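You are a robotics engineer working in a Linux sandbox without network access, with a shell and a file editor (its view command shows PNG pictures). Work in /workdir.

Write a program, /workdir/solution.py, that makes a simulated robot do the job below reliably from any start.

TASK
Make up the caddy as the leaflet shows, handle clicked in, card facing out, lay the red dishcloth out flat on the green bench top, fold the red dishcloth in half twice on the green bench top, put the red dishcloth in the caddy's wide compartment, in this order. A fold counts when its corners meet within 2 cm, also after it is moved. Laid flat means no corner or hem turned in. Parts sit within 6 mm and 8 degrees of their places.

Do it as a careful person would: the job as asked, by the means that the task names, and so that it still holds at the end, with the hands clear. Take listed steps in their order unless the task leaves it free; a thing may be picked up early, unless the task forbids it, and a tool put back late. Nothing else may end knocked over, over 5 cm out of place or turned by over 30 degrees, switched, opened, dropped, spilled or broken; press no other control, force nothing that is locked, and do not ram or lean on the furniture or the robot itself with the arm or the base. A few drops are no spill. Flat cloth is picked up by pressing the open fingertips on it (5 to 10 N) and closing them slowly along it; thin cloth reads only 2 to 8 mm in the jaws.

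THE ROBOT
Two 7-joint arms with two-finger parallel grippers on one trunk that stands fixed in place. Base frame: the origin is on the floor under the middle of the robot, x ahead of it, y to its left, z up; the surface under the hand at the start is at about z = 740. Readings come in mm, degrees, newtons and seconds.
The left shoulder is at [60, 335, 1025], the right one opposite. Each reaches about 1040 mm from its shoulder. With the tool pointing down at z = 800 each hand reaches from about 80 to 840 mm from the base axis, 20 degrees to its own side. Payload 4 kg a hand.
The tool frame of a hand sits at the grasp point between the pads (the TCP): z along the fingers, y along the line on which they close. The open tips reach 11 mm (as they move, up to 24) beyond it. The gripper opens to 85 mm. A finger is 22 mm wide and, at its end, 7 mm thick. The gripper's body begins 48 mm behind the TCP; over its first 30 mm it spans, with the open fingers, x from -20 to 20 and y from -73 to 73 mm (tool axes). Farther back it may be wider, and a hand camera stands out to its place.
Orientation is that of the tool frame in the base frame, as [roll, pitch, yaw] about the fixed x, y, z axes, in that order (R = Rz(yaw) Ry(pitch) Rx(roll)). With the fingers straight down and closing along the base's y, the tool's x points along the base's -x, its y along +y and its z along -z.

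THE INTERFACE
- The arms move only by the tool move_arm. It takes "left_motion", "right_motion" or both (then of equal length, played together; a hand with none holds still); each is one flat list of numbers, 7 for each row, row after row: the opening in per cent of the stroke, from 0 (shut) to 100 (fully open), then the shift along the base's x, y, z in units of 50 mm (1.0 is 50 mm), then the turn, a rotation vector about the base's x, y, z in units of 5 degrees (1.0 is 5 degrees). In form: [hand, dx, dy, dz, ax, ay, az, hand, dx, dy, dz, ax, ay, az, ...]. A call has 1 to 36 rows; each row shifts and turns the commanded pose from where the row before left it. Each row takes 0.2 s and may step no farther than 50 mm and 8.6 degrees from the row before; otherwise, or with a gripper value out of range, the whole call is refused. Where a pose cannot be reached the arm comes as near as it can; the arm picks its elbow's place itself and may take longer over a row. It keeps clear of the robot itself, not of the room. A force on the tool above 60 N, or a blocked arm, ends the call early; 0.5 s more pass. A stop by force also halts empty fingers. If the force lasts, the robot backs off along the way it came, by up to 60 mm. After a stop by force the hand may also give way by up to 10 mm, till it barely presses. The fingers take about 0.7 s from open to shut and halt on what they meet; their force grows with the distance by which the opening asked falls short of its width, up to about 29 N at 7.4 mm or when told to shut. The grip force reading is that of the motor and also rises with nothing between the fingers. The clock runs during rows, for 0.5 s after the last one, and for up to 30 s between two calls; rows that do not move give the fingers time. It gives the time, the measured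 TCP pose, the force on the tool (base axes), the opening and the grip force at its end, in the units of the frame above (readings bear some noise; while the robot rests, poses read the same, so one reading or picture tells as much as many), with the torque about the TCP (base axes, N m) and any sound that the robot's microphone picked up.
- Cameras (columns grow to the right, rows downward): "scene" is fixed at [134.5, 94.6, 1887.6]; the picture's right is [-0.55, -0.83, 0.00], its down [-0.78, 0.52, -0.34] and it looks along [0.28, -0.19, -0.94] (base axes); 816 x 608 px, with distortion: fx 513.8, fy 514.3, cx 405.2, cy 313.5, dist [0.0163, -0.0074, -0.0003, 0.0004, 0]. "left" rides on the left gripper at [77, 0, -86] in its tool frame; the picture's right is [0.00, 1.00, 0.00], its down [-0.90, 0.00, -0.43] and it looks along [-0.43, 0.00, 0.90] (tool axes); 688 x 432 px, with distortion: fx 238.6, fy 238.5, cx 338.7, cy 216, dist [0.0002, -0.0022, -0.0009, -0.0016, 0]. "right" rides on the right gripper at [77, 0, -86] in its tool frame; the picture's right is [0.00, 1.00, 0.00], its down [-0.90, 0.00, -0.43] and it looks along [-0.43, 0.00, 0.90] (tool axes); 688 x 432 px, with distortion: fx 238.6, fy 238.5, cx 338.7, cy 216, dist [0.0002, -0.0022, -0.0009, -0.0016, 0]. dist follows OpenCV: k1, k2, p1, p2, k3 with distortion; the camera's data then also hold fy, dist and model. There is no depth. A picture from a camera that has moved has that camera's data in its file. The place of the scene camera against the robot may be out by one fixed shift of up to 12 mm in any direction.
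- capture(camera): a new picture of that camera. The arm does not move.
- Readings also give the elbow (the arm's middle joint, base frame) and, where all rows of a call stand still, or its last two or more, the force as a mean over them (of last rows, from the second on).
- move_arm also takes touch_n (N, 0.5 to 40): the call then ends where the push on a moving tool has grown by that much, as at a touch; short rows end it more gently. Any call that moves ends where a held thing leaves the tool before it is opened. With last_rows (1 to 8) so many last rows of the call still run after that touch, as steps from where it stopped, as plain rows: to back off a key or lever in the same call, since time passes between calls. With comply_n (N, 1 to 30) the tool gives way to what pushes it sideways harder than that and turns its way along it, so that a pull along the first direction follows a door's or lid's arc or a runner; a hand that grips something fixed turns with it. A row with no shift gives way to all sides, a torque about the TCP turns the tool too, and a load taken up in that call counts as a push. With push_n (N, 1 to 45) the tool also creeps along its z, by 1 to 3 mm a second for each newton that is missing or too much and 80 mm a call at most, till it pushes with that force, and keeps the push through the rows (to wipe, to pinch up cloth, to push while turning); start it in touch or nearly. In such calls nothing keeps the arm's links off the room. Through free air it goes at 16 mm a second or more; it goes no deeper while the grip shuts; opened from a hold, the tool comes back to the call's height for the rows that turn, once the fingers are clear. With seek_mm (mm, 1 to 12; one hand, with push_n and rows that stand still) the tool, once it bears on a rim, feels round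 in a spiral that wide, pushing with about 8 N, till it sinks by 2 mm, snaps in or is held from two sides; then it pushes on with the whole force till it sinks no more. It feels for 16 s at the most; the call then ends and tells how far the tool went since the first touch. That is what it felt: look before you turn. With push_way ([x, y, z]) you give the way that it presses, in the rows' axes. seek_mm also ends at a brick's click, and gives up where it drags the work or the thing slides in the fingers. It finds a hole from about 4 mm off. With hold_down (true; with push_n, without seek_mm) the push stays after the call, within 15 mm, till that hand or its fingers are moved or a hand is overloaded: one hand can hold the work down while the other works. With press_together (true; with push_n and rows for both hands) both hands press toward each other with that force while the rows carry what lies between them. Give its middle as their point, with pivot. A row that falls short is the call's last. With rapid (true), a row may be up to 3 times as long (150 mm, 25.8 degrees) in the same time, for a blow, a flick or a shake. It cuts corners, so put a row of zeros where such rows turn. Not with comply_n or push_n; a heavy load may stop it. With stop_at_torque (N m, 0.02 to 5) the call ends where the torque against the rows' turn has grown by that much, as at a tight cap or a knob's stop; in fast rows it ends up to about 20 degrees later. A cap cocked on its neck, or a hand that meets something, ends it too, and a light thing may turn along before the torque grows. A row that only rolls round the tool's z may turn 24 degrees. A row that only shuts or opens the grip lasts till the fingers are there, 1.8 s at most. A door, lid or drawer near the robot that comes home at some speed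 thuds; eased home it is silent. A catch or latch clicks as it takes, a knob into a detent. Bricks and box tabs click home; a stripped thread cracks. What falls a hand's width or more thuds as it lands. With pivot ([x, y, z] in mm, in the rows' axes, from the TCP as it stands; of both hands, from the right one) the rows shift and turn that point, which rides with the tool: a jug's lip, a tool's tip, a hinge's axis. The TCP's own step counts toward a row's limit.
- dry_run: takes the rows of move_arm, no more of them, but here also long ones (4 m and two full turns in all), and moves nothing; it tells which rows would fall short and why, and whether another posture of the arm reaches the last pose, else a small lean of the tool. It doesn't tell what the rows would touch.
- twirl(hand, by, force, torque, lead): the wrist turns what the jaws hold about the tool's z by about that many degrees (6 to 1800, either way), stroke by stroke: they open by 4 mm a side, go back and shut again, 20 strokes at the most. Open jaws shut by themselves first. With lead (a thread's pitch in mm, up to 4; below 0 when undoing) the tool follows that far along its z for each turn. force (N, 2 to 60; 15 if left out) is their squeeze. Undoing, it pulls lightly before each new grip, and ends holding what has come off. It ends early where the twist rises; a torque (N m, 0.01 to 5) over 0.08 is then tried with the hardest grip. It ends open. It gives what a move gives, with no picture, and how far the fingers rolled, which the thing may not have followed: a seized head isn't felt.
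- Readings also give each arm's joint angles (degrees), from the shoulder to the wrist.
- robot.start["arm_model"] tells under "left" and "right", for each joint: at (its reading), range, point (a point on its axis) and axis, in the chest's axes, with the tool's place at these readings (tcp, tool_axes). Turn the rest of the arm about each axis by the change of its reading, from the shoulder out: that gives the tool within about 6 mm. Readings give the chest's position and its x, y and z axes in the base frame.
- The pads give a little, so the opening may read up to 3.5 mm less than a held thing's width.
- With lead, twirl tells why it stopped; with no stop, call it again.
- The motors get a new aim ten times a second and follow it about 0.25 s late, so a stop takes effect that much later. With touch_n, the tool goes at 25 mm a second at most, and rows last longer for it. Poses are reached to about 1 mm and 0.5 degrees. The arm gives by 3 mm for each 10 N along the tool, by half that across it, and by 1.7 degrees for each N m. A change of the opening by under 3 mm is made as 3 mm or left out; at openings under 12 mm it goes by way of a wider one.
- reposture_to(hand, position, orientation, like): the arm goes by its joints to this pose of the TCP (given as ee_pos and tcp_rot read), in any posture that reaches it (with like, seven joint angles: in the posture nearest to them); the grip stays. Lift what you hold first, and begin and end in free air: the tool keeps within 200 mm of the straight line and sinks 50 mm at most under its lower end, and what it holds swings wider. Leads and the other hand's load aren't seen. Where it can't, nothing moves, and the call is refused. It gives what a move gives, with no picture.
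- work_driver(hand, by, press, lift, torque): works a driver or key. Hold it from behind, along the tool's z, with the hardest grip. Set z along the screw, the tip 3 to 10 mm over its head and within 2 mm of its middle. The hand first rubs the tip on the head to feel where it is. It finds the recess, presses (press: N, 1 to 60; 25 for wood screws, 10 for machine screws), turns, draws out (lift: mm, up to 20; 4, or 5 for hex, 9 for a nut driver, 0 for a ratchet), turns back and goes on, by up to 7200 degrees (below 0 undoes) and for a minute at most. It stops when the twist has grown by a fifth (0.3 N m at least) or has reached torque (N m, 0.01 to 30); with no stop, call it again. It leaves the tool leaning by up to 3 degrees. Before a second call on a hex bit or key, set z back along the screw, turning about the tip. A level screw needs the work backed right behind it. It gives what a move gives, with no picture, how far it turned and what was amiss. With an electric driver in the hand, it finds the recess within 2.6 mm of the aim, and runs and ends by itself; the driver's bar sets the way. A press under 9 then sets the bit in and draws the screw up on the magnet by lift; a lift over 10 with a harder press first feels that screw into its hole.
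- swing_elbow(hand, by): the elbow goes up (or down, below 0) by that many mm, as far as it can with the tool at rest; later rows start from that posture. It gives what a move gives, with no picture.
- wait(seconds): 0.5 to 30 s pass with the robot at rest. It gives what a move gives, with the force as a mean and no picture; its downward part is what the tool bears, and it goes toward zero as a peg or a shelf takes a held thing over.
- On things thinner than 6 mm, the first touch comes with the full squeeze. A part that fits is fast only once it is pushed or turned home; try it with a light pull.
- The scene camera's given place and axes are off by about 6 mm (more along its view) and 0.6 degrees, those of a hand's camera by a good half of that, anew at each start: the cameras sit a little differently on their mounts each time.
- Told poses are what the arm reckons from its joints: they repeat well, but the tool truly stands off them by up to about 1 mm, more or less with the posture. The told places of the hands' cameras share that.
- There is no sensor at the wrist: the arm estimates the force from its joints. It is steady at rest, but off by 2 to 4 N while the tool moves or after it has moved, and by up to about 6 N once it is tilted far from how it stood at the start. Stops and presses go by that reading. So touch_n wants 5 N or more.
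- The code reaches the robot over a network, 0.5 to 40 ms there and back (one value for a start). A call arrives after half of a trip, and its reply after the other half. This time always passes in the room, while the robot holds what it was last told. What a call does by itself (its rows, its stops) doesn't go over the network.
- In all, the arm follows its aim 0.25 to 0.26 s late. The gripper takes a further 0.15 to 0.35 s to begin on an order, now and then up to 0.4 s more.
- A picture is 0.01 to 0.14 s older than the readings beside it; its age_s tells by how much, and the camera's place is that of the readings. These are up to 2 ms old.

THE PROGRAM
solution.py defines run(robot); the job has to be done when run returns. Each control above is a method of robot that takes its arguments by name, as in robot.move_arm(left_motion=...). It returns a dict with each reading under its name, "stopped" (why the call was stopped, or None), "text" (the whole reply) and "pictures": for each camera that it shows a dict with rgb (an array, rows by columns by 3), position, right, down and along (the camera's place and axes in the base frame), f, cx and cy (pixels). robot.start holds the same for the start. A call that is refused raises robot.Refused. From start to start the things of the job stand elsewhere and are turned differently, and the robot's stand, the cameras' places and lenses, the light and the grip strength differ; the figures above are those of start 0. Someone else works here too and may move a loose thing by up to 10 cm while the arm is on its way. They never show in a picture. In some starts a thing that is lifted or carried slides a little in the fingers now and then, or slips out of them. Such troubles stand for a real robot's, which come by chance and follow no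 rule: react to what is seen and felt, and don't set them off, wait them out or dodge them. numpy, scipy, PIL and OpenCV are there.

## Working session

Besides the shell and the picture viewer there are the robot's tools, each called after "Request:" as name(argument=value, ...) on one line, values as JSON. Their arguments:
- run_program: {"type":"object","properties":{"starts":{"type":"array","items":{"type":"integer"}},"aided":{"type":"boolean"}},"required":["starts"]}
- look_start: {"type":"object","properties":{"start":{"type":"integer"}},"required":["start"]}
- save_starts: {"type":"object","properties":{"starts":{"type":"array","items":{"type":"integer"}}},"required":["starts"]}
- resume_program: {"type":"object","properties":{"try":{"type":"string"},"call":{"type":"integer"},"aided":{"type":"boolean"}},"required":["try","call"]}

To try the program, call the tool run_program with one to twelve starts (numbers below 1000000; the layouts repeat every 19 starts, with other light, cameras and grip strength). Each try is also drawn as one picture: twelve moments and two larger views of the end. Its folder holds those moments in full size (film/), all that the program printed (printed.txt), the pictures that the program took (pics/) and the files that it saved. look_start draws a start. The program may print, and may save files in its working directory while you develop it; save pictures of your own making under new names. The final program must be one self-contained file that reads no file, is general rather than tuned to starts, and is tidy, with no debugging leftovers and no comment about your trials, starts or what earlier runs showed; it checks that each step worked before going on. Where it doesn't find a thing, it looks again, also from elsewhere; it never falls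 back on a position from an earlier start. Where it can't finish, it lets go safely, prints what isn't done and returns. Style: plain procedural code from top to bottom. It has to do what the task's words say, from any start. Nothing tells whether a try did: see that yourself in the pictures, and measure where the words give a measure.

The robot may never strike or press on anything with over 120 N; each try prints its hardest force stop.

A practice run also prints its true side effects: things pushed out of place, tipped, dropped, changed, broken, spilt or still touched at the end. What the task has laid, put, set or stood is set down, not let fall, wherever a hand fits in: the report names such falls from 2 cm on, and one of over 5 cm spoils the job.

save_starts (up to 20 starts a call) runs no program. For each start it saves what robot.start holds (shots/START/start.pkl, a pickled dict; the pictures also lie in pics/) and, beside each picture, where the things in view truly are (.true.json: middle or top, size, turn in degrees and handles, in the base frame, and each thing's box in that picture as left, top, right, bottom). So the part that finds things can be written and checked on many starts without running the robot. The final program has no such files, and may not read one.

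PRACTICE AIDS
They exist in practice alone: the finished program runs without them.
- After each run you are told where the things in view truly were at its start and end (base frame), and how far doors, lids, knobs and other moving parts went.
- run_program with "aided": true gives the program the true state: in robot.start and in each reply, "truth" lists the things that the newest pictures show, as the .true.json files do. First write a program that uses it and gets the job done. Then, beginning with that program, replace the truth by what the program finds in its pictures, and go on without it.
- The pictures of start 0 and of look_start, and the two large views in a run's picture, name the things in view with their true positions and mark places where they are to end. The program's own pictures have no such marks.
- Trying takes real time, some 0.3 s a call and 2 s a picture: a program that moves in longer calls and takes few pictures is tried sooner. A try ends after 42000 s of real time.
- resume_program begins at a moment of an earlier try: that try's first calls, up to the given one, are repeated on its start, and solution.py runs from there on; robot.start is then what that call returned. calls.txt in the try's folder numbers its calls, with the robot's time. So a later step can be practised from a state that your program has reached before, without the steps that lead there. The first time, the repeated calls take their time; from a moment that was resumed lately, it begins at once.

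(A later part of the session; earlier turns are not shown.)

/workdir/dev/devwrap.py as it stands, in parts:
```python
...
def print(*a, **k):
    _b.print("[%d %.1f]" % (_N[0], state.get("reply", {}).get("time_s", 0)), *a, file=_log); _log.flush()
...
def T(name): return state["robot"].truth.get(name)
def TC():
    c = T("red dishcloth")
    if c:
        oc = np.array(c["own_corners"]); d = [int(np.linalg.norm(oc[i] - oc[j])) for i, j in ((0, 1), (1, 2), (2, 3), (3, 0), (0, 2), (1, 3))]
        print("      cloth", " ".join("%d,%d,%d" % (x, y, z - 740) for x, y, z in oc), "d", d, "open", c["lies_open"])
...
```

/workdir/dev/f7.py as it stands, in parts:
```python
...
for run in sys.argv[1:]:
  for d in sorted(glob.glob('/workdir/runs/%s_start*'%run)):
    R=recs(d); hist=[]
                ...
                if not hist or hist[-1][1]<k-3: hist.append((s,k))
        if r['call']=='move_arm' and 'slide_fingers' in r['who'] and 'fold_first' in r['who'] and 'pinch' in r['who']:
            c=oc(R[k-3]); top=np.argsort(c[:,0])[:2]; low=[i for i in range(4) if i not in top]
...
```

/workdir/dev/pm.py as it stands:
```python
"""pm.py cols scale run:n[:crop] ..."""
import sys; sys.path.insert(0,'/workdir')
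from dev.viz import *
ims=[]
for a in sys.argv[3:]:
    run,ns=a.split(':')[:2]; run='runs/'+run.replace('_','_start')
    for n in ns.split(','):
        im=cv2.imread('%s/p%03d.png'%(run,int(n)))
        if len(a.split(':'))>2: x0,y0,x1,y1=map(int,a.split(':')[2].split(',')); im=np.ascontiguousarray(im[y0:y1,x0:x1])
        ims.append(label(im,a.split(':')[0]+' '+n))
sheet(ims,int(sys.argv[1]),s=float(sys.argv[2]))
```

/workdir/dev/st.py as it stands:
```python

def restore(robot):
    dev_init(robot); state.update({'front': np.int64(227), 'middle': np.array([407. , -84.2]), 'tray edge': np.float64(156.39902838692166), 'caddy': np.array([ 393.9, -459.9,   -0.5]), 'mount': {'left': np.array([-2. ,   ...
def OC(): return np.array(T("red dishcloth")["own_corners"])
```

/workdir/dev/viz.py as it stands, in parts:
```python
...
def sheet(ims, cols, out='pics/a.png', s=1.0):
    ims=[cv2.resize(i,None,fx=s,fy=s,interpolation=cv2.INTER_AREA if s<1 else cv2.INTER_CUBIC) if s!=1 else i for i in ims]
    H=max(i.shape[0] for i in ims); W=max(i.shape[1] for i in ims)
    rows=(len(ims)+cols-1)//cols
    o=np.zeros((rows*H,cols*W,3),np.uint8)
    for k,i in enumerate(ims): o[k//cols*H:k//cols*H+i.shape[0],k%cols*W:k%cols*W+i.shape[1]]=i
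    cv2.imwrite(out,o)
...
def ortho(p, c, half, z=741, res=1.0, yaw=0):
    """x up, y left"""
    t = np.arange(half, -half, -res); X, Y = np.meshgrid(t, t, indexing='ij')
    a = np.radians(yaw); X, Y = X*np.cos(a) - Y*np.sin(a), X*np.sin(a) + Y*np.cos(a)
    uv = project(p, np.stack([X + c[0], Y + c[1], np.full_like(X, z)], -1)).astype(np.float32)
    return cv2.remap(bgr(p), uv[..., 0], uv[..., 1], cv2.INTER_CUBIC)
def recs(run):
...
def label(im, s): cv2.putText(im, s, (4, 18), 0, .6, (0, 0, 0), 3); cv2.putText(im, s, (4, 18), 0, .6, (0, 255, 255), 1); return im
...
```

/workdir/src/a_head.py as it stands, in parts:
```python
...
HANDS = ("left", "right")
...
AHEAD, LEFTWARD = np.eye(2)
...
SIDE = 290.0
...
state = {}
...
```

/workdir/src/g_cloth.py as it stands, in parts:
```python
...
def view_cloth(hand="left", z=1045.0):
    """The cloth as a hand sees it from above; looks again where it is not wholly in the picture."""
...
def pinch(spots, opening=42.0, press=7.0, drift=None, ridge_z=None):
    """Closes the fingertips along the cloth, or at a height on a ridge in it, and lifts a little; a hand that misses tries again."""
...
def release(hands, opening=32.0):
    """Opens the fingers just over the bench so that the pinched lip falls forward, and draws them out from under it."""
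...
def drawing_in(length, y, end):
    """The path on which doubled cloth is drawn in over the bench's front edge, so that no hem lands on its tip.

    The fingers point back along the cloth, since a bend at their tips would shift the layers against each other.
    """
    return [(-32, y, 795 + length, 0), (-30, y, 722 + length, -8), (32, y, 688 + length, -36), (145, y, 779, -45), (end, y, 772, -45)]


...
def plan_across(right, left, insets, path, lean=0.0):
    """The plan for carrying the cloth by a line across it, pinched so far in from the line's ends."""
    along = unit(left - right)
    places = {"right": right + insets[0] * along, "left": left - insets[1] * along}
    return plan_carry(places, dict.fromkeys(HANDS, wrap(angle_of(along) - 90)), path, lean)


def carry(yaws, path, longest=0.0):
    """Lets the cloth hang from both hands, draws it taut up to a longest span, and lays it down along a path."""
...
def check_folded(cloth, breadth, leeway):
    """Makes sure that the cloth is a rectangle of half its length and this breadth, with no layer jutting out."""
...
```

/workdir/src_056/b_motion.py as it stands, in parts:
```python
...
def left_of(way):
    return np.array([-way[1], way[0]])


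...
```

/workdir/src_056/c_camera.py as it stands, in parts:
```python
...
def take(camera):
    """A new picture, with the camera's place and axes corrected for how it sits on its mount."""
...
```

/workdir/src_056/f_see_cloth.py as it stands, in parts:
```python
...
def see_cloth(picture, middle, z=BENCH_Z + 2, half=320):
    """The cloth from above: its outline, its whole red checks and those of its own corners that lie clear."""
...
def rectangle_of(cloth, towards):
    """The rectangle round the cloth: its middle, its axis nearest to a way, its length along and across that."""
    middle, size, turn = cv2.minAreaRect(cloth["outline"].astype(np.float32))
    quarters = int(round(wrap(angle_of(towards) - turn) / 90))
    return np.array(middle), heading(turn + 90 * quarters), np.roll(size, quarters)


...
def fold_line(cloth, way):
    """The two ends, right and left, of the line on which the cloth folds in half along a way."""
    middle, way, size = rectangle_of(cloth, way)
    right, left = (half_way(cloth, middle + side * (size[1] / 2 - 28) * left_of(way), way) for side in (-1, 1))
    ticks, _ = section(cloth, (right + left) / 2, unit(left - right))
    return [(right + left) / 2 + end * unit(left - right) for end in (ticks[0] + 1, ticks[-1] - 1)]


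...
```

```bash
cd /workdir; cat dev/e33.py; echo ------; cat dev/e35.py; echo ------; cat dev/build.py; echo -----; cat dev/lr.sh; diff src_044/g_cloth.py src/g_cloth.py | head -120
```

```text
def side_look():
    c = OC(); x = c[:, 0].mean() + 135; y = c[:, 1].mean() + 145
    set_opening("left", 85)
    go_to("left", pose([x, y + 30], 800, 270, (0, -40))); take("left")
    move("left", shifted(here("left"), dz=120))
def dev_main(robot):
    global fold_line, slide_fingers
    restore(robot)
    inner = fold_line
    fold_line = lambda cloth, way: [p + SHIFT * LEFTWARD for p in inner(cloth, way)]
    cloth = fold_second(view_cloth(z=1000), 30)
    side_look()
    inner2 = slide_fingers
    def slide_fingers(hands, *a, **k):
        take("left"); inner2(hands, *a, **k); take("left"); take("right")
    stow(cloth); print("DONE"); TC()
SHIFT = -3
------
def side(z=850):
    set_opening("right", 85)
    go_to("right", pose([here("left")[0], here("left")[1] - 290], z, 90, (0, 60))); take("right")
def dev_main(robot):
    restore(robot)
    cloth = view_cloth(z=1000); TC()
    a, b = fold_line(cloth, -LEFTWARD)
    turn = wrap(angle_of(b - a), 180)
    hand = "left"
    pinch({hand: touch_pose(hand, (a + b) / 2, 180 + turn)}, OPEN, 6)
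    take("left"); side(830)
    travel(hand, at_height(here(hand), 830), speed=120); take("right"); TC()
    travel(hand, at_height(here(hand), 920), speed=120); take("right"); TC()
    path = drawing_in(105, 25, max(180, 440 - state["front"]))
    st = [within_reach(hand, pose((state["front"] + x, y), z, 270, lean * AHEAD)) for x, y, z, lean in path]
    travel(hand, pose(here(hand), 920, 270)); take("right"); TC()
    travel("right", shifted(here("right"), dz=100)); rest("right")
    move(hand, st[0], speed=180); TC()
    move(hand, *st[1:], speed=140); TC(); side(830)
    release([hand]); take("right"); TC()
    travel("right", shifted(here("right"), dz=100))
    state["cloth"] = np.array([state["front"] + path[-1][0] - 60, path[-1][1]])
    check_folded(view_cloth(z=1000), SIDE / 2, 30)
OPEN = 68
------
import sys, glob, re
src = ''.join(open(f).read() for f in sorted(glob.glob('/workdir/src/*.py')))
if len(sys.argv) > 1:
    src = src.replace('def run(robot):', 'def real_run(robot):') + open('/workdir/dev/devwrap.py').read() + open('/workdir/dev/common.py').read() + ''.join(open(a).read() for a in sys.argv[1:])
else:
    src = re.sub(r'(?m)^.*  #D\n', '', src).replace('except Setback as setback:', 'except Setback:')
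compile(src, 'solution.py', 'exec')
open('/workdir/solution.py', 'w').write(src)
-----
#!/bin/bash
# newest run: log and its last pictures
r=$(ls -d runs/* | tail -1); date; echo $r; grep -v juts $r/log.txt | cut -c1-190
python dev/pm.py 3 0.8 $(basename $r | sed 's/start//'):$(ls $r/p[0-9]*.png | sed 's/.*p0*\([0-9]*\).png/\1/' | tail -${1:-6} | paste -sd,)
41a42,47
> def is_clear(place, along):
>     """Whether open fingers that close along a way at a place stand clear of the caddy and the tray."""
>     reach = 14 + 30 * abs(along[1])
>     return state["caddy"][1] + 135 + reach < place[1] < state["tray edge"] - reach
> 
> 
56,57c62,68
< def pinch(spots, opening=42.0, press=7.0, drift=None):
<     """Presses the open fingertips on the cloth, closes them along it and lifts a little; a hand that misses tries again."""
---
> def press_on(spots, opening, press):
>     """Sets the open fingertips down on the cloth and presses."""
>     move_both({h: [shifted(p, dz=4 - (opening - 42) / 4.5)] for h, p in spots.items()}, speed=25, touch_n=10)
>     play({h: [row(h, here(h), here(h))] * 3 for h in spots}, push_n=press)
> 
> 
> def come_over(spots, opening):
62a74,78
> 
> 
> def pinch(spots, opening=42.0, press=7.0, drift=None, ridge_z=None):
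>     """Closes the fingertips along the cloth, or at a height on a ridge in it, and lifts a little; a hand that misses tries again."""
>     come_over(spots, opening)
64d79
<         wide = opening + 6 * extra
66,69c81,87
<             grip(list(spots), wide)
<         move_both({h: [shifted(p, dz=4 - (wide - 42) / 4.5)] for h, p in spots.items()}, speed=25, touch_n=10)
<         play({h: [row(h, here(h), here(h))] * 3 for h in spots}, push_n=press + extra)
<         slide_fingers(list(spots), 0, drift, push_n=press + extra)
---
>             grip(list(spots), opening + 6 * extra)
>         if ridge_z and not extra:
>             move_both({h: [at_height(p, ridge_z)] for h, p in spots.items()}, speed=50)
>             slide_fingers(list(spots), 0)
>         else:
>             press_on(spots, opening + 6 * extra, press + extra)
>             slide_fingers(list(spots), 0, drift, push_n=press + extra)
79a98,111
> def raise_ridge(spots):
>     """Pushes both layers of doubled cloth up into a ridge that runs through two spots; gives the height to take it at."""
>     hand = max(HANDS, key=lambda h: spots[h][0])
>     middle = np.mean([p[:2] + 18 * tool_axes(p)[:2, 2] for p in spots.values()], 0)
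>     spot = {hand: touch_pose(hand, middle, spots[hand][3])}
>     come_over(spot, 66)
>     press_on(spot, 66, 6)
>     slide_fingers([hand], 22, push_n=6)
>     z = here(hand)[2] + 7
>     move(hand, shifted(here(hand), dz=60), speed=100)
>     print("ridge", z); take(hand); TC()  #D
>     return z
> 
> 
230c262,263
<                for hem in hems_of(cloth) for way in (AHEAD, -AHEAD) if hem["into"] @ way < 0.45]
---
>                for hem in hems_of(cloth) for way in (AHEAD, -AHEAD)
>                if hem["into"] @ way < 0.45 and all(is_clear(p["place"], p["into"]) for p in hem["pinches"])]
281c314
<     if np.linalg.norm(place - held[:2]) < 170:
---
>     if np.linalg.norm(place - held[:2]) < 170 or not is_clear(place, along):
306a340,345
> def clear_places(cloth):
>     """The places by the cloth's corners that a hand is free to pinch, or else one on the side towards the free bench."""
>     places = [place_by_corner(cloth, corner) for corner in cloth["corners"] + [tip_of(cloth)]]
>     return [p for p in places if is_clear(*p)] or [place_by_corner(cloth, tip_of(cloth, state["middle"] - cloth["middle"]))]
> 
> 
317c356
<             if is_pack(cloth) and stale % 3 < 2:
---
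>             if is_pack(cloth) and stale % 3 < 2 and is_clear(*place_on_top(cloth)):
321c360
<             elif stale > 3 and share > 0.85:
---
>             elif stale > 2 and share > 0.85:
325,326c364
<                 stuck = stale > 2 and share <= 0.85
<                 way = None if stuck else lay_by_hem(cloth, way)
---
>                 way = None if stale > 2 else lay_by_hem(cloth, way)
328,330c366,368
<                     way, best = AHEAD, 0.0 if stuck else best
<                     corners = cloth["corners"] + [tip_of(cloth)]
<                     open_out(cloth, *place_by_corner(cloth, corners[stale % len(corners)]))
---
>                     way, best = AHEAD, 0.0 if stale > 2 else best
>                     places = clear_places(cloth)
>                     open_out(cloth, *places[stale % len(places)])
350,351c388,389
< def fold(plan, path, **pinching):
<     """Picks the cloth up by its middle line and lays it down doubled, with the fold ahead; gives the view of it."""
---
> def fold(plan, path, doubled):
>     """Picks the cloth up by its middle line and lays it down in half, with the fold ahead; gives the view of it."""
354c392
<     pinch(plan[0], **pinching)
---
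>     pinch(plan[0], ridge_z=raise_ridge(plan[0]) if doubled else None)
365c403
<     return check_folded(fold(plan, path), SIDE, 18)
---
>     return check_folded(fold(plan, path, doubled=False), SIDE, 18)
369,372c407,409
<     """Pinches wide, so that the lower layer comes up between the pads as well."""
<     path = drawing_in(102, 25, max(180, 440 - state["front"]))
<     plan = plan_across(*fold_line(cloth, -LEFTWARD), (27, 14), path)
<     return check_folded(fold(plan, path, opening=72, press=6), SIDE / 2, leeway)
---
>     path = drawing_in(105, 25, max(180, 440 - state["front"]))
>     plan = plan_across(*fold_line(cloth, -LEFTWARD), (21, 19), path)
>     return check_folded(fold(plan, path, doubled=True), SIDE / 2, leeway)
```

```bash
cd /workdir; cat > dev/e36.py <<'EOF'
def dev_main(robot):
    restore(robot)
    cloth = view_cloth(z=1000); TC()
    a, b = fold_line(cloth, -LEFTWARD)
    print("line", a, b, OC())
    a = a + SHIFT * LEFTWARD
    path = drawing_in(102, 25, max(180, 440 - state["front"]))
    plan = plan_across(a, b, (27, 14), path)
    pinch(plan[0], opening=OPEN, press=6)
    take("right")
    carry(plan[1], path)
    release(HANDS); TC()
    state["cloth"] = np.array([state["front"] + path[-1][0] - 60, path[-1][1]])
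    check_folded(view_cloth(z=1000), SIDE / 2, 30)
OPEN, SHIFT = 68, -4.0
EOF
python dev/build.py dev/st.py dev/e36.py; cat dev/common.py | head -40
```

```text
(no output)
```

Request:
resume_program(try="runs/044_start58", call=251, aided=true)

```text
start 58: the program ran to its end; ended at 496 s after 18 calls; force stops 0; side effects: none; picture: runs/058_start58/film.png
truly, at the start (base frame, mm): teal caddy middle [415.0, -329.0, 760.0], turned -100.0 degrees; white caddy insert middle [430.0, 270.0, 771.0], turned 0.0 degrees; dish gel bottle middle [329.0, 342.0, 810.0], turned -90.0 degrees; scouring powder tub middle [330.0, 270.0, 796.0], turned -90.0 degrees; pot brush middle [330.0, 198.0, 790.0], turned -90.0 degrees; combo price card middle [262.0, 320.0, 773.0], turned -90.0 degrees; green scouring pad middle [262.0, 208.0, 771.0], turned -90.0 degrees; teal caddy handle middle [495.0, 271.0, 811.0], turned 0.0 degrees; red dishcloth middle [467.0, 36.0, 757.0], its own corners [[432.0, 108.0, 742.0], [371.0, -2.0, 750.0], [437.0, -30.0, 765.0], [591.0, 84.0, 741.0]], 32% lying open; green bench top top [620.0, -35.0, 740.0], turned 90.0 degrees; caddy's wide compartment top [395.0, -377.0, 744.0], turned -100.0 degrees; caddy parts tray middle [380.0, 270.0, 755.0], turned -90.0 degrees; caddy leaflet middle [739.0, -46.0, 873.0], turned -105.0 degrees
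truly, at the end (base frame, mm): teal caddy middle [392.0, -448.0, 760.0], turned 0.0 degrees; white caddy insert middle [284.0, -460.0, 769.0], turned 0.0 degrees; dish gel bottle middle [277.0, -525.0, 808.0], turned 0.0 degrees; scouring powder tub middle [277.0, -461.0, 794.0], turned 0.0 degrees; pot brush middle [277.0, -395.0, 788.0], turned -1.0 degrees; combo price card middle [443.0, -569.0, 779.0], turned 0.0 degrees; green scouring pad middle [443.0, -340.0, 777.0], turned -1.0 degrees; teal caddy handle middle [334.0, -459.0, 809.0], turned 0.0 degrees; red dishcloth middle [379.0, 15.0, 743.0], its own corners [[311.0, -56.0, 750.0], [317.0, -58.0, 741.0], [307.0, -51.0, 742.0], [310.0, -54.0, 748.0]], 27% lying open; green bench top top [620.0, -35.0, 740.0], turned 90.0 degrees; caddy's wide compartment top [442.0, -460.0, 744.0], turned 0.0 degrees; caddy parts tray middle [379.0, 270.0, 755.0], turned -90.0 degrees; caddy leaflet middle [740.0, -46.0, 873.0], turned -105.0 degrees
```

```bash
cd /workdir; grep -v juts runs/058_start58/log.txt | cut -c1-220
```

```text
[2 460.9]    see: area 0.53 whole ['0:4/f2', '0:145/f2', '2:142/f5', '2:2/f6'] open 0.52
[2 460.9]       cloth 336,137,7 336,-158,3 337,-164,1 335,131,3 d [295, 6, 295, 7, 301, 289] open 0.52
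[2 460.9] line [329.9 -11.6] [474.8 -16.5] [[ 336.  137.  747.]
 [ 336. -158.  743.]
 [ 337. -164.  741.]
 [ 335.  131.  743.]]
[8 474.3] pinch [('left', array([466.4, -16.2, 767.3, 179.7, -12.4,   0.2]), 4.8), ('right', array([352.8, -15.5, 768.4, 179.5,  12.8,   0.1]), 6.5)]
[8 474.3]       cloth 337,106,6 331,-124,3 332,-131,1 337,103,3 d [230, 7, 234, 4, 237, 227] open 0.41
[9 475.7]    lifted [4.4, 4.4]
[12 481.1] hangs [(array([195.3,  81.1, 896.4, 270.1,  -0.1, -11. ]), 4.4), (array([194.9, -30.2, 897.6, 269.8,   0. ,  10.9]), 4.0)]
[12 481.1]       cloth 165,-56,19 191,-56,26 182,-50,12 167,-53,18 d [26, 17, 16, 3, 19, 25] open 0.07
[13 484.9] laid [(array([440.7,  80.1, 772.3, 269.9, -45. , -11.1]), 4.4), (array([440.2, -30.8, 771.9, 270.2, -44.8,  11. ]), 4.0)]
[13 484.9]       cloth 307,-56,10 314,-57,1 304,-50,2 307,-53,8 d [11, 12, 7, 3, 10, 10] open 0.25
[15 488.5]       cloth 311,-56,10 317,-58,1 307,-51,2 310,-54,8 d [11, 12, 7, 3, 10, 10] open 0.27
[18 496.1]    see: area 0.28 whole ['1:204/f3', '2:143/f4', '1:142/f5', '0:4/f3'] open 0.27
[18 496.1] FOLDED [156.7 154.1] 1.11 jut 5.6
[18 496.1]       cloth 311,-56,10 317,-58,1 307,-51,2 310,-54,8 d [11, 12, 7, 3, 10, 10] open 0.27
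```

```bash
cd /workdir; sed -i 's/^OPEN, SHIFT = .*/OPEN, SHIFT = 66, -1.0/' dev/e36.py; python dev/build.py dev/st.py dev/e36.py
```

```text
(no output)
```

Request:
resume_program(try="runs/044_start58", call=251, aided=true)

```text
start 58: the program ran to its end; ended at 505 s after 25 calls; force stops 0; side effects: none; picture: runs/059_start58/film.png
truly, at the start (base frame, mm): teal caddy middle [415.0, -329.0, 760.0], turned -100.0 degrees; white caddy insert middle [430.0, 270.0, 771.0], turned 0.0 degrees; dish gel bottle middle [329.0, 342.0, 810.0], turned -90.0 degrees; scouring powder tub middle [330.0, 270.0, 796.0], turned -90.0 degrees; pot brush middle [330.0, 198.0, 790.0], turned -90.0 degrees; combo price card middle [262.0, 320.0, 773.0], turned -90.0 degrees; green scouring pad middle [262.0, 208.0, 771.0], turned -90.0 degrees; teal caddy handle middle [495.0, 271.0, 811.0], turned 0.0 degrees; red dishcloth middle [467.0, 36.0, 757.0], its own corners [[432.0, 108.0, 742.0], [371.0, -2.0, 750.0], [437.0, -30.0, 765.0], [591.0, 84.0, 741.0]], 32% lying open; green bench top top [620.0, -35.0, 740.0], turned 90.0 degrees; caddy's wide compartment top [395.0, -377.0, 744.0], turned -100.0 degrees; caddy parts tray middle [380.0, 270.0, 755.0], turned -90.0 degrees; caddy leaflet middle [739.0, -46.0, 873.0], turned -105.0 degrees
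truly, at the end (base frame, mm): teal caddy middle [392.0, -448.0, 760.0], turned 0.0 degrees; white caddy insert middle [284.0, -460.0, 769.0], turned 0.0 degrees; dish gel bottle middle [277.0, -525.0, 808.0], turned 0.0 degrees; scouring powder tub middle [277.0, -461.0, 794.0], turned 0.0 degrees; pot brush middle [277.0, -395.0, 788.0], turned -1.0 degrees; combo price card middle [443.0, -569.0, 779.0], turned 0.0 degrees; green scouring pad middle [443.0, -340.0, 777.0], turned -1.0 degrees; teal caddy handle middle [334.0, -459.0, 809.0], turned 0.0 degrees; red dishcloth middle [369.0, 27.0, 744.0], its own corners [[293.0, -34.0, 748.0], [293.0, -34.0, 741.0], [285.0, -31.0, 741.0], [285.0, -22.0, 752.0]], 27% lying open; green bench top top [620.0, -35.0, 740.0], turned 90.0 degrees; caddy's wide compartment top [442.0, -460.0, 744.0], turned 0.0 degrees; caddy parts tray middle [379.0, 270.0, 755.0], turned -90.0 degrees; caddy leaflet middle [740.0, -46.0, 873.0], turned -105.0 degrees
```

```bash
cd /workdir; grep -v juts runs/059_start58/log.txt | cut -c1-220 | tail -12; sed -i 's/^OPEN, SHIFT = .*/OPEN, SHIFT = 68, -7.0/' dev/e36.py; python dev/build.py dev/st.py dev/e36.py
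```

```text
[11 473.0]    lifted [0.0, 2.9]
[15 482.0] pinch [('left', array([465.1, -16.6, 767.4, 178.5, -12.2,   0.2]), 4.0)]
[15 482.0]       cloth 355,120,7 349,-142,3 348,-146,1 355,116,3 d [262, 4, 262, 5, 266, 258] open 0.42
[16 482.9]    lifted [4.0]
[19 489.0] hangs [(array([195.6,  77.8, 896.8, 270.3,  -0. , -11.9]), 4.0), (array([195.2, -28.8, 897.2, 270.1,  -0.2,  11.7]), 2.9)]
[19 489.0]       cloth 185,-34,-2 225,-28,3 229,-22,1 184,-17,-8 d [40, 7, 46, 18, 45, 43] open 0.08
[20 492.5] laid [(array([440.4,  78.4, 771.5, 270. , -44.8, -12.2]), 3.6), (array([439.5, -28.5, 771.9, 269.8, -45. ,  12.2]), 2.5)]
[20 492.5]       cloth 288,-34,8 291,-34,1 283,-30,1 282,-21,11 d [7, 8, 13, 14, 9, 18] open 0.25
[22 496.9]       cloth 293,-34,8 293,-34,1 285,-31,1 285,-22,12 d [7, 8, 14, 14, 11, 18] open 0.27
[25 504.6]    see: area 0.28 whole ['3:137/f7', '3:205/f6', '0:145/f3'] open 0.27
[25 504.6] FOLDED [163.2 154.3] 1.11 jut 14.3
[25 504.6]       cloth 293,-34,8 293,-34,1 285,-31,1 285,-22,12 d [7, 8, 14, 14, 11, 18] open 0.27
```

Request:
resume_program(try="runs/044_start58", call=251, aided=true)

```text
start 58: the program ran to its end; ended at 499 s after 18 calls; force stops 0; side effects: none; picture: runs/060_start58/film.png
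truly, at the start (base frame, mm): teal caddy middle [415.0, -329.0, 760.0], turned -100.0 degrees; white caddy insert middle [430.0, 270.0, 771.0], turned 0.0 degrees; dish gel bottle middle [329.0, 342.0, 810.0], turned -90.0 degrees; scouring powder tub middle [330.0, 270.0, 796.0], turned -90.0 degrees; pot brush middle [330.0, 198.0, 790.0], turned -90.0 degrees; combo price card middle [262.0, 320.0, 773.0], turned -90.0 degrees; green scouring pad middle [262.0, 208.0, 771.0], turned -90.0 degrees; teal caddy handle middle [495.0, 271.0, 811.0], turned 0.0 degrees; red dishcloth middle [467.0, 36.0, 757.0], its own corners [[432.0, 108.0, 742.0], [371.0, -2.0, 750.0], [437.0, -30.0, 765.0], [591.0, 84.0, 741.0]], 32% lying open; green bench top top [620.0, -35.0, 740.0], turned 90.0 degrees; caddy's wide compartment top [395.0, -377.0, 744.0], turned -100.0 degrees; caddy parts tray middle [380.0, 270.0, 755.0], turned -90.0 degrees; caddy leaflet middle [739.0, -46.0, 873.0], turned -105.0 degrees
truly, at the end (base frame, mm): teal caddy middle [392.0, -448.0, 760.0], turned 0.0 degrees; white caddy insert middle [284.0, -460.0, 769.0], turned 0.0 degrees; dish gel bottle middle [277.0, -525.0, 808.0], turned 0.0 degrees; scouring powder tub middle [277.0, -461.0, 794.0], turned 0.0 degrees; pot brush middle [277.0, -395.0, 788.0], turned -1.0 degrees; combo price card middle [443.0, -569.0, 779.0], turned 0.0 degrees; green scouring pad middle [443.0, -340.0, 777.0], turned -1.0 degrees; teal caddy handle middle [334.0, -459.0, 809.0], turned 0.0 degrees; red dishcloth middle [374.0, 17.0, 746.0], its own corners [[310.0, -58.0, 748.0], [313.0, -52.0, 741.0], [283.0, -31.0, 741.0], [309.0, -56.0, 746.0]], 27% lying open; green bench top top [620.0, -35.0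, 740.0], turned 90.0 degrees; caddy's wide compartment top [442.0, -460.0, 744.0], turned 0.0 degrees; caddy parts tray middle [379.0, 270.0, 755.0], turned -90.0 degrees; caddy leaflet middle [740.0, -46.0, 873.0], turned -105.0 degrees
```

```bash
cd /workdir; grep -v juts runs/060_start58/log.txt | cut -c1-220 | tail -12
```

```text
 [ 335.  131.  743.]]
[8 475.5] pinch [('left', array([468.1, -17.6, 767.3, 180.5, -11.9,  -0.4]), 4.8), ('right', array([353.7, -18.3, 768.6, 180.6,  11.9,   0.5]), 3.6)]
[8 475.5]       cloth 333,101,7 329,-131,3 330,-136,1 332,97,3 d [232, 5, 233, 5, 237, 228] open 0.42
[9 477.1]    lifted [4.4, 3.6]
[12 482.6] hangs [(array([194.8,  81.7, 897. , 269.9,  -0. , -10.9]), 4.4), (array([195.2, -31.6, 896.5, 270. ,   0.3,  11.1]), 3.6)]
[12 482.6]       cloth 197,-55,16 214,-51,17 223,-23,1 199,-54,14 d [17, 33, 41, 3, 43, 15] open 0.07
[13 486.2] laid [(array([440. ,  81.5, 772.6, 270.1, -45. , -11.2]), 4.4), (array([440.2, -31.7, 772.2, 270. , -45.2,  10.9]), 3.6)]
[13 486.2]       cloth 308,-58,8 311,-52,1 282,-32,1 307,-57,6 d [9, 35, 35, 2, 37, 8] open 0.25
[15 490.6]       cloth 310,-58,8 313,-52,1 283,-31,1 309,-56,6 d [9, 36, 36, 3, 38, 7] open 0.27
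[18 499.0]    see: area 0.28 whole ['2:131/f16', '1:141/f5'] open 0.27
[18 499.0] FOLDED [174. 160.] 1.12 jut 27.2
[18 499.0]       cloth 310,-58,8 313,-52,1 283,-31,1 309,-56,6 d [9, 36, 36, 3, 38, 7] open 0.27
```

```bash
cd /workdir; grep -v juts runs/059_start58/log.txt | cut -c1-220 | head -12 | tail -8;  python dev/pm.py 3 0.8 058_58:2 059_58:2 060_58:2
```

```text
 [ 337. -164.  741.]
 [ 335.  131.  743.]]
[8 468.6] STOP stopped in row 3 (left hand): the held thing left the tool; the commanded pose is now the measured one
[8 470.1] pinch [('left', array([465.3, -18.8, 763.2, 178.4, -12.6,   0.5]), 65.2), ('right', array([354.5, -12.8, 764.3, 178.8,  12.7,  -0.7]), 53.6)]
[8 470.1]       cloth 330,127,7 329,-151,3 329,-157,1 329,121,3 d [278, 6, 278, 7, 284, 272] open 0.51
[9 470.1] STOP stopped in row 2 (right hand): the held thing left the tool; the commanded pose is now the measured one
[11 473.0]    lifted [0.0, 2.9]
[15 482.0] pinch [('left', array([465.1, -16.6, 767.4, 178.5, -12.2,   0.2]), 4.0)]
```

View /workdir/pics/a.png

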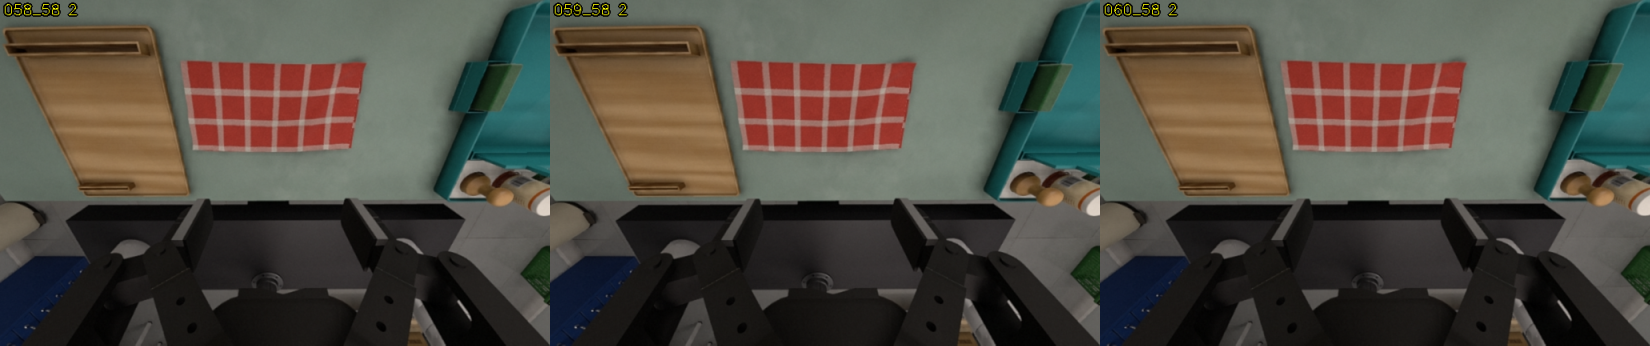

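```bash
cd /workdir; python dev/f7.py 042 044 056 2>&1 | sed 's/d02-d13//; s/nearR/R/; s/nearL/L/; s/sides//' | cut -c1-170
```

```text
042 31  ['-2'] R 0 L 3  292 292 292 291 z [1 1 0 0] pred +1.5 pinched +1.0 hang +2.5 laid +1.0 end +1.0
042 33  ['+2'] R 0 L 3  293 291 289 292 z [0 3 0 0] pred -1.5 pinched -1.5 hang -3.5 laid -3.0 end -2.5
042 33  ['+9'] R 1 L 0  292 294 289 294 z [3 0 0 4] pred +6.5 pinched +6.5 hang +6.0 laid +4.5 end +4.5
042 34  ['+10'] R 1 L 0  289 294 293 292 z [0 7 0 0] pred +7.0 pinched +3.0 hang +6.0 laid +4.5 end +4.5
042 35  ['+8'] R 3 L 2  291 296 293 291 z [0 1 0 0] pred +5.5 pinched +1.0 hang +6.5 laid +1.5 end +2.0
042 36  ['+6'] R 1 L 0  290 297 289 293 z [2 1 0 0] pred +4.4 pinched +8.0 hang +9.0 laid +5.0 end +5.0
042 37  ['+11'] R 0 L 3  294 294 291 294 z [0 0 0 0] pred -7.5 pinched -2.5 hang -6.0 laid -5.0 end -5.0
042 38  ['+4'] R 1 L 0  285 294 288 291 z [0 5 0 0] pred +3.1 pinched -5.0 hang +0.0 laid -0.5 end -0.5
042 39  ['+8', '+3'] R 0 L 3  292 293 293 294 z [1 0 0 0] pred -2.0 pinched -2.0 hang -2.5 laid -2.0 end -2.0
042 40  ['-11', '+4'] R 0 L 3  289 294 292 287 z [3 3 0 3] pred -3.0 pinched -7.0 hang -4.0 laid -3.5 end -4.0
042 41  ['+18'] R 1 L 0  292 292 283 279 z [ 2  1  0 17] pred +12.8 pinched +4.0 hang +8.0 laid +4.0 end +3.5
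042 42  ['+8'] R 0 L 3  294 292 292 297 z [1 2 0 0] pred -5.5 pinched -1.0 hang -5.5 laid -3.5 end -3.5
044 55  ['+2'] R 1 L 0  293 288 285 291 z [1 1 5 5] pred +1.5 pinched +19.0 hang +7.0 laid +3.0 end +2.5
044 56  [] R 1 L 0  295 290 266 292 z [0 1 0 0] pred +18.2 pinched +23.0 hang +10.0 laid +3.5 end +4.0
044 56  ['+1'] R 3 L 2  286 288 292 285 z [11  0  2  1] pred +0.6 pinched +4.0 hang +4.5 laid +4.0 end +3.0
044 58  ['+4'] R 1 L 0  291 292 292 292 z [4 0 0 0] pred +2.5 pinched +6.0 hang +6.5 laid +6.5 end +6.0
044 58  ['+3', '+1'] R 1 L 2  290 295 292 290 z [2 0 4 4] pred +0.5 pinched +3.0 hang +14.5 laid -0.5 end -1.5
044 58  ['-2', '+3'] R 0 L 1  289 295 288 289 z [ 4  0  3 11] pred -2.4 pinched -5.0 hang -1.0 laid +0.0 end +0.0
044 58  ['+6', '-4'] R 3 L 0  290 291 290 288 z [4 0 6 6] pred -2.5 pinched +1.0 hang +0.5 laid -0.5 end +0.0
044 59  ['+1'] R 2 L 1  292 295 294 293 z [2 4 0 0] pred -1.0 pinched -0.5 hang -1.5 laid -1.5 end -1.5
044 61  ['+8'] R 0 L 3  294 291 291 297 z [0 2 0 0] pred -5.5 pinched -1.0 hang -5.5 laid -4.0 end -3.5
044 62  ['+11', '+8'] R 1 L 0  292 293 290 293 z [0 7 0 0] pred +5.9 pinched +2.5 hang +6.0 laid +5.0 end +4.5
044 63  ['+9'] R 1 L 0  293 293 292 293 z [2 0 0 0] pred +6.5 pinched +3.5 hang +6.5 laid +5.0 end +5.0
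044 63  ['+2', '+3'] R 3 L 2  292 289 292 293 z [0 0 0 0] pred +2.0 pinched +0.5 hang +3.5 laid +2.5 end +2.0
044 63  ['+5'] R 3 L 2  293 294 293 293 z [0 0 0 0] pred +3.5 pinched +2.0 hang +3.5 laid +1.5 end +1.5
044 63  ['+9'] R 0 L 1  282 288 290 291 z [ 9 16  2  3] pred -6.4 pinched -7.5 hang -16.0 laid -10.0 end -9.5
044 63  ['+17'] R 1 L 2  293 289 293 279 z [7 1 1 4] pred +12.3 pinched +9.5 hang +5.0 laid +27.0 end +26.5
044 64  ['+12'] R 0 L 3  295 292 294 288 z [1 3 1 0] pred -8.4 pinched -7.5 hang -14.0 laid -8.0 end -7.5
044 64  [] R 3 L 0  296 289 278 284 z [ 0  0  1 23] pred +15.5 pinched +3.5 hang +9.0 laid +5.5 end +5.0
044 64  ['+13'] R 3 L 2  286 290 293 289 z [0 4 1 0] pred +9.0 pinched -9.5 hang +9.5 laid +6.0 end +6.5
044 64  [] R 3 L 0  279 274 280 276 z [ 2  0  0 18] pred +32.0 pinched +31.0 hang +21.5 laid +16.0 end +16.0
044 64  [] R 1 L 0  287 279 289 284 z [ 6 15  4  0] pred +15.3 pinched +5.5 hang +6.5 laid +5.0 end +5.0
044 66  ['+22', '+11'] R 1 L 0  295 294 287 294 z [0 1 0 9] pred +7.9 pinched +3.0 hang +5.5 laid +4.0 end +4.0
044 66  ['+9'] R 3 L 0  294 291 290 296 z [3 0 0 0] pred +6.5 pinched +2.5 hang +4.5 laid +4.5 end +3.5
044 66  ['+5'] R 2 L 3  291 295 290 291 z [3 0 0 0] pred -3.5 pinched +1.0 hang -4.0 laid -2.0 end -2.0
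056 67  ['+8'] R 1 L 0  293 292 292 296 z [0 1 0 1] pred +5.5 pinched +8.5 hang +8.5 laid +5.0 end +4.5
056 67  ['+21'] R 0 L 3  289 281 292 291 z [0 9 0 0] pred -14.8 pinched -13.5 hang -11.5 laid -7.5 end -8.0
056 67  ['+1', '+16', '+7'] R 3 L 2  289 294 291 292 z [ 0 10  0  0] pred +4.9 pinched +1.0 hang +5.5 laid +2.5 end +3.0
056 69  ['+8'] R 0 L 3  294 294 289 295 z [0 1 0 0] pred -6.0 pinched +0.0 hang -3.5 laid -3.5 end -3.0
056 69  ['+8', '+6', '+12', '+11'] R 3 L 0  292 292 291 291 z [0 0 4 8] pred +8.0 pinched +1.5 hang +7.0 laid +6.0 end +6.0
056 69  ['+3', '+0'] R 1 L 2  279 294 293 290 z [ 4  0  4 10] pred +0.0 pinched +4.0 hang +6.0 laid +2.5 end +2.5
056 70  ['+5'] R 1 L 0  294 286 288 292 z [ 0  1 13  0] pred +3.2 pinched +12.0 hang +13.0 laid +10.0 end +10.0
056 71  ['+8', '+4'] R 3 L 2  294 290 292 293 z [2 0 0 0] pred +2.5 pinched +9.0 hang +17.5 laid +0.0 end +0.0
056 72  ['+3'] R 1 L 0  289 295 295 293 z [0 2 0 1] pred +2.1 pinched -7.0 hang +1.5 laid +0.5 end +0.5
056 73  ['+4'] R 2 L 1  293 292 290 293 z [0 5 0 1] pred -2.9 pinched +5.5 hang -2.0 laid -2.5 end -2.5
056 73  [] R 1 L 0  276 266 284 291 z [ 0 15  0  8] pred +10.5 pinched +12.0 hang +9.0 laid +8.0 end +7.5
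056 73  [] R 0 L 1  289 292 275 281 z [5 0 6 0] pred -20.0 pinched -10.0 hang -10.0 laid -6.5 end -6.5
056 74  ['-0'] R 1 L 0  290 288 292 290 z [0 0 0 0] pred -0.0 pinched -2.0 hang +2.0 laid +1.0 end +1.0
056 75  ['+11'] R 0 L 3  293 295 292 290 z [0 1 0 0] pred -8.0 pinched -3.5 hang -8.0 laid -6.5 end -7.0
056 75  ['+10', '+3'] R 3 L 0  291 291 293 289 z [0 0 1 2] pred +2.0 pinched +4.0 hang +4.0 laid -3.5 end -3.0
056 75  ['+11'] R 3 L 2  288 294 290 291 z [0 4 1 0] pred +7.5 pinched +6.0 hang +6.0 laid +5.5 end +4.5
056 76  ['+11'] R 0 L 3  295 292 289 295 z [0 1 0 0] pred -7.5 pinched -2.5 hang -8.0 laid -5.0 end -5.5
056 76  ['+6'] R 2 L 1  294 295 290 284 z [0 0 1 0] pred -4.5 pinched -1.5 hang -8.5 laid -7.0 end -7.0
056 76  ['+1'] R 1 L 0  297 290 278 291 z [0 0 0 9] pred +0.9 pinched +5.0 hang +1.5 laid +0.0 end +0.0
056 77  ['+4'] R 3 L 2  286 292 286 294 z [ 0 10  0  1] pred +2.9 pinched +4.5 hang +6.5 laid +4.0 end +4.0
056 77  ['+3', '+11'] R 1 L 2  291 294 281 287 z [3 0 6 8] pred +7.5 pinched +6.5 hang +1.0 laid +2.5 end +2.5
056 77  ['+18'] R 1 L 2  289 291 283 289 z [6 0 5 8] pred +12.9 pinched +6.5 hang +11.0 laid +6.5 end +6.5
056 78  ['-3'] R 2 L 3  293 290 291 290 z [ 0  0 11  0] pred +1.9 pinched +5.0 hang -0.5 laid -1.0 end -1.0
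```

```bash
cd /workdir; cat dev/viz.py; cat dev/cz.py; cat dev/common.py; cat dev/devwrap.py; cat dev/e29.py dev/lim.py
```

```text
import cv2, numpy as np, pickle, glob
def load(f): return pickle.load(open(f,'rb'))['pic']
def bgr(p): return np.ascontiguousarray(p['rgb'][:,:,::-1])
def sheet(ims, cols, out='pics/a.png', s=1.0):
    ims=[cv2.resize(i,None,fx=s,fy=s,interpolation=cv2.INTER_AREA if s<1 else cv2.INTER_CUBIC) if s!=1 else i for i in ims]
    H=max(i.shape[0] for i in ims); W=max(i.shape[1] for i in ims)
    rows=(len(ims)+cols-1)//cols
    o=np.zeros((rows*H,cols*W,3),np.uint8)
    for k,i in enumerate(ims): o[k//cols*H:k//cols*H+i.shape[0],k%cols*W:k%cols*W+i.shape[1]]=i
    cv2.imwrite(out,o)
def project(p, P):
    d = np.asarray(P, float) - p['position']
    z = d @ p['along']; x = d @ p['right'] / z; y = d @ p['down'] / z
    k1, k2, p1, p2, k3 = p['dist']; r2 = x*x + y*y; g = 1 + k1*r2 + k2*r2*r2
    return np.stack([p['cx'] + p['f']*(x*g + 2*p1*x*y + p2*(r2 + 2*x*x)), p['cy'] + p['fy']*(y*g + p1*(r2 + 2*y*y) + 2*p2*x*y)], -1)
def ortho(p, c, half, z=741, res=1.0, yaw=0):
    """x up, y left"""
    t = np.arange(half, -half, -res); X, Y = np.meshgrid(t, t, indexing='ij')
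    a = np.radians(yaw); X, Y = X*np.cos(a) - Y*np.sin(a), X*np.sin(a) + Y*np.cos(a)
    uv = project(p, np.stack([X + c[0], Y + c[1], np.full_like(X, z)], -1)).astype(np.float32)
    return cv2.remap(bgr(p), uv[..., 0], uv[..., 1], cv2.INTER_CUBIC)
def recs(run):
    o = []
    with open(run + '/rec.pkl', 'rb') as f:
        while True:
            try: r = pickle.load(f)
            except EOFError: break
            if 'pic' in r: r['file'] = run + '/p%03d.png' % r['n']
            o.append(r)
    return o
def pic(r):
    p = dict(r['pic']); p['rgb'] = np.ascontiguousarray(cv2.imread(r['file'])[:, :, ::-1]); p['position']=np.array(p['position'],float); p['free rows']=245; p['axes']=np.stack([p[k] for k in ('right','down','along')],1); return p
def shots(run): return [r for r in recs(run) if 'pic' in r]
def tr(r, name): return next((t for t in r.get('truth', []) if t['name'] == name), None)
def label(im, s): cv2.putText(im, s, (4, 18), 0, .6, (0, 0, 0), 3); cv2.putText(im, s, (4, 18), 0, .6, (0, 255, 255), 1); return im
def lib():
    g = {}; exec(''.join(open(f).read() for f in sorted(glob.glob('/workdir/src/*.py'))), g)
    import types; m = types.ModuleType('m'); m.__dict__.update(g); return m
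def planar(p, O, A, B, ra, rb, res=0.25, grid=10):
    """image on the plane O + a A + b B; a to the right, b up"""
    a = np.arange(ra[0], ra[1], res); b = np.arange(rb[1], rb[0], -res); X, Y = np.meshgrid(a, b)
    uv = project(p, np.asarray(O) + X[..., None]*np.asarray(A) + Y[..., None]*np.asarray(B)).astype(np.float32)
    im = cv2.remap(bgr(p), uv[..., 0], uv[..., 1], cv2.INTER_CUBIC)
    if grid:
        for v in range(int(np.ceil(ra[0]/grid))*grid, int(ra[1]), grid):
            x = int((v-ra[0])/res); cv2.line(im, (x, 0), (x, 6), (0, 0, 255), 1)
            if v % (2*grid) == 0: cv2.putText(im, str(v), (x-10, 18), 0, .38, (0, 0, 255), 1)
            for w in range(int(np.ceil(rb[0]/grid))*grid, int(rb[1]), grid):
                y = int((rb[1]-w)/res); im[min(y, im.shape[0]-1), min(x, im.shape[1]-1)] = (0, 0, 255); 
                cv2.circle(im, (x, y), 1, (0, 0, 255), -1) if v % (2*grid) == 0 and w % (2*grid) == 0 else None
        for w in range(int(np.ceil(rb[0]/grid))*grid, int(rb[1]), grid):
            y = int((rb[1]-w)/res); cv2.line(im, (0, y), (6, y), (0, 0, 255), 1)
            if w % (2*grid) == 0: cv2.putText(im, str(w), (8, y+4), 0, .38, (0, 0, 255), 1)
    return im
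def axes2(yaw):
    a = np.radians(yaw); return np.array([np.cos(a), np.sin(a), 0]), np.array([-np.sin(a), np.cos(a), 0])
"""zoomed plan views: cz.py cols half res run:n,n..."""
import sys; sys.path.insert(0,'/workdir')
from dev.viz import *
from dev.cl import cloth_view
ims=[]
for a in sys.argv[4:]:
    run='runs/'+a.split(':')[0].replace('_','_start'); ns=[int(n) for n in a.split(':')[1].split(',')]
    ims+=[cloth_view(r,float(sys.argv[2]),float(sys.argv[3])) for r in shots(run) if r['n'] in ns]
sheet(ims,int(sys.argv[1]))


# ======== dev ========
import time as _time, pickle as _pickle, builtins as _b, sys as _sys
np.set_printoptions(precision=1, suppress=True, linewidth=220)
_log = open("log.txt", "w")
def print(*a, **k):
    _b.print("[%d %.1f]" % (_N[0], state.get("reply", {}).get("time_s", 0)), *a, file=_log); _log.flush()
_N = [0]; _REC = []
class _Proxy:
    def __init__(s, r): s.r = r; s.start = r.start; s.Refused = r.Refused; s.truth = {t["name"]: t for t in r.start.get("truth", [])}
    def __getattr__(s, name):
        f = getattr(s.r, name)
        def call(**kw):
            out = f(**kw); _N[0] += 1
            for t in out.get("truth", []) or []: s.truth[t["name"]] = t
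            rec = {k: v for k, v in out.items() if k not in ("pictures",)}
            rec.update(call=name, n=_N[0], kw=kw, wall=_time.time(), who=[fr.f_code.co_name for fr in _frames()])
            if name == "capture":
                p = dict(out["pictures"][kw["camera"]]); cv2.imwrite("p%03d.png" % _N[0], np.ascontiguousarray(p.pop("rgb")[:, :, ::-1])); rec["pic"] = p
            with open("rec.pkl", "ab") as fh: _pickle.dump(rec, fh)
            if out.get("stopped") and "as was asked" not in out["stopped"]: print("STOP", out["stopped"][:110])
            return out
        return call
def _frames():
    f = _sys._getframe(2); o = []
    while f and len(o) < 7: o.append(f); f = f.f_back
    return o
def T(name): return state["robot"].truth.get(name)
def TC():
    c = T("red dishcloth")
    if c:
        oc = np.array(c["own_corners"]); d = [int(np.linalg.norm(oc[i] - oc[j])) for i, j in ((0, 1), (1, 2), (2, 3), (3, 0), (0, 2), (1, 3))]
        print("      cloth", " ".join("%d,%d,%d" % (x, y, z - 740) for x, y, z in oc), "d", d, "open", c["lies_open"])
def SHOW(cloth):
    if cloth is None: return print("   see: nothing")
    c = T("red dishcloth"); oc = np.array(c["own_corners"]) if c else np.zeros((4, 3))
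    def who(k): d = np.linalg.norm(oc[:, :2] - k["tip"], axis=1); return "%d:%.0f/f%.0f" % (d.argmin(), d.min(), k["flaw"])
    print("   see: area %.2f" % (cloth["area"] / SIDE ** 2), "whole" if cloth["whole"] else "CUT", [who(k) for k in cloth["all corners"]], "open", c and c["lies_open"])
def dev_init(robot):
    state.update(robot=robot, step=0, holds={}, mount={c: np.zeros(6) for c in ('left', 'right', 'scene')}, opening={h: (robot.start[h + "_width"] if robot.start[h + "_grasp_force"] < 8 else 0) for h in HANDS}); note(robot.start)
def run(robot):
    import traceback
    try: dev_main(_Proxy(robot))
    except Exception: print(traceback.format_exc()); _b.print("EXC", traceback.format_exc()[-300:])
NAMES = {"insert": "white caddy insert", "handle": "teal caddy handle", "brush": "pot brush", "tub": "scouring powder tub", "bottle": "dish gel bottle", "card": "combo price card", "pad": "green scouring pad", "caddy": "teal caddy", "tray": "caddy parts tray"}
def tplace(name):
    t = T(NAMES[name])
    if not t: return np.full(3, np.nan)
    p = np.array([*t["centre"][:2], t["yaw"]], float)
    if name == "caddy":
        w = T("caddy's wide compartment"); p[:2] = on(p, (0, -11.5))
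        if w: p[:2] = (p[:2] + on(np.array([*w["top"][:2], p[2]]), (-50, 0))) / 2
    return p
def ERR(name, place):
    d = place[:3] - tplace(name.replace("fallen ", "")); d[2] = wrap(d[2]); return d
def TRUE(name):
    t = T(NAMES[name])
    if not t: return None
    c = tplace("caddy"); d = tplace(name) - c
    return np.array([d[:2] @ heading(c[2]), d[:2] @ heading(c[2] + 90), wrap(d[2])]), t["tilt"], t["foot_top_z"]
def dev_main(robot):
    global fold_and_stow_cloth
    inner = fold_and_stow_cloth
    def fold_and_stow_cloth():
        print("STATE", {k: state[k] for k in ("front", "middle", "tray edge", "caddy", "mount", "tray", "right end")})
        print("PARTS", {n: TRUE(n) for n in PARTS})
        inner()
    real_run(robot)
    print("PARTS", {n: TRUE(n) for n in PARTS})
ATTEMPTS = 3; ROUNDS = 12
```

```bash
cd /workdir; cat > dev/f8.py <<'EOF'
"""flat views before fold 1: plan view, enhanced, with affine residuals of the checks"""
import sys,glob; sys.path.insert(0,'/workdir')
from dev.viz import *
m=lib(); m.__dict__['print']=lambda *a,**k:None
ims=[]
for a in sys.argv[1:]:
    d='/workdir/runs/'+a.replace('_','_start'); R=recs(d)
    k=next(k for k,r in enumerate(R) if 'fold_first' in r['who'])
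    r=[q for q in R[:k] if q['call']=='capture'][-1]
    oc=np.array(tr(r,'red dishcloth')['own_corners']); mid=oc[:,:2].mean(0)
    p=pic(r); c=m.see_cloth(p,mid)
    C=np.array([q.mean(0) for q in c['checks']])
    _,way,_=m.rectangle_of(c,m.AHEAD); W=np.array([way,m.left_of(way)])
    ij=np.round(((C-C.mean(0))@W.T)/48.8+2.5); A=np.c_[ij,np.ones(len(ij))]
    M=np.linalg.lstsq(A,C,rcond=None)[0]; res=C-A@M
    print(a,r['n'],len(C),'skew mm',round(6*M[0]@M[1]/49,1),'cells',np.linalg.norm(M[:2],axis=1).round(1),'true',round(np.linalg.norm(oc[0]-oc[2])-np.linalg.norm(oc[1]-oc[3]),1))
    im=ortho(p,mid,170,742,0.65).astype(np.float32)
    g=im[...,2]; im=np.clip((g-np.percentile(g[150:350,150:350],5))*5+60,0,255).astype(np.uint8); im=cv2.cvtColor(im,cv2.COLOR_GRAY2BGR)
    px=lambda q:(int((170-(q[1]-mid[1]))/0.65),int((170-(q[0]-mid[0]))/0.65))
    sq=(ij-2.5)*48.9@W+C.mean(0)
    U,_,V=np.linalg.svd((sq-sq.mean(0)).T@(C-C.mean(0))); sq=(sq-sq.mean(0))@(U@V)+C.mean(0)
    for q,s in zip(C,sq): cv2.arrowedLine(im,px(s),px(s+6*(q-s)),(0,0,255),2)
    for i,q in enumerate(oc): cv2.putText(im,str(i),px(q),0,.6,(0,255,255),2)
    ims.append(label(im,a))
sheet(ims,3)
EOF
python dev/f8.py 056_75 056_76 044_63 042_37 044_58 056_74
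```

```text
056_75 240 36 skew mm 2.6 cells [48.9 48.6] true 11.3
056_76 235 36 skew mm 3.9 cells [49.2 49.1] true 10.6
044_63 247 36 skew mm -3.0 cells [49.2 48.9] true 9.2
042_37 239 36 skew mm 4.7 cells [48.7 48.4] true 10.6
044_58 235 36 skew mm -3.4 cells [48.6 48.3] true 3.5
056_74 298 36 skew mm 4.3 cells [49.  48.7] true -0.0
```

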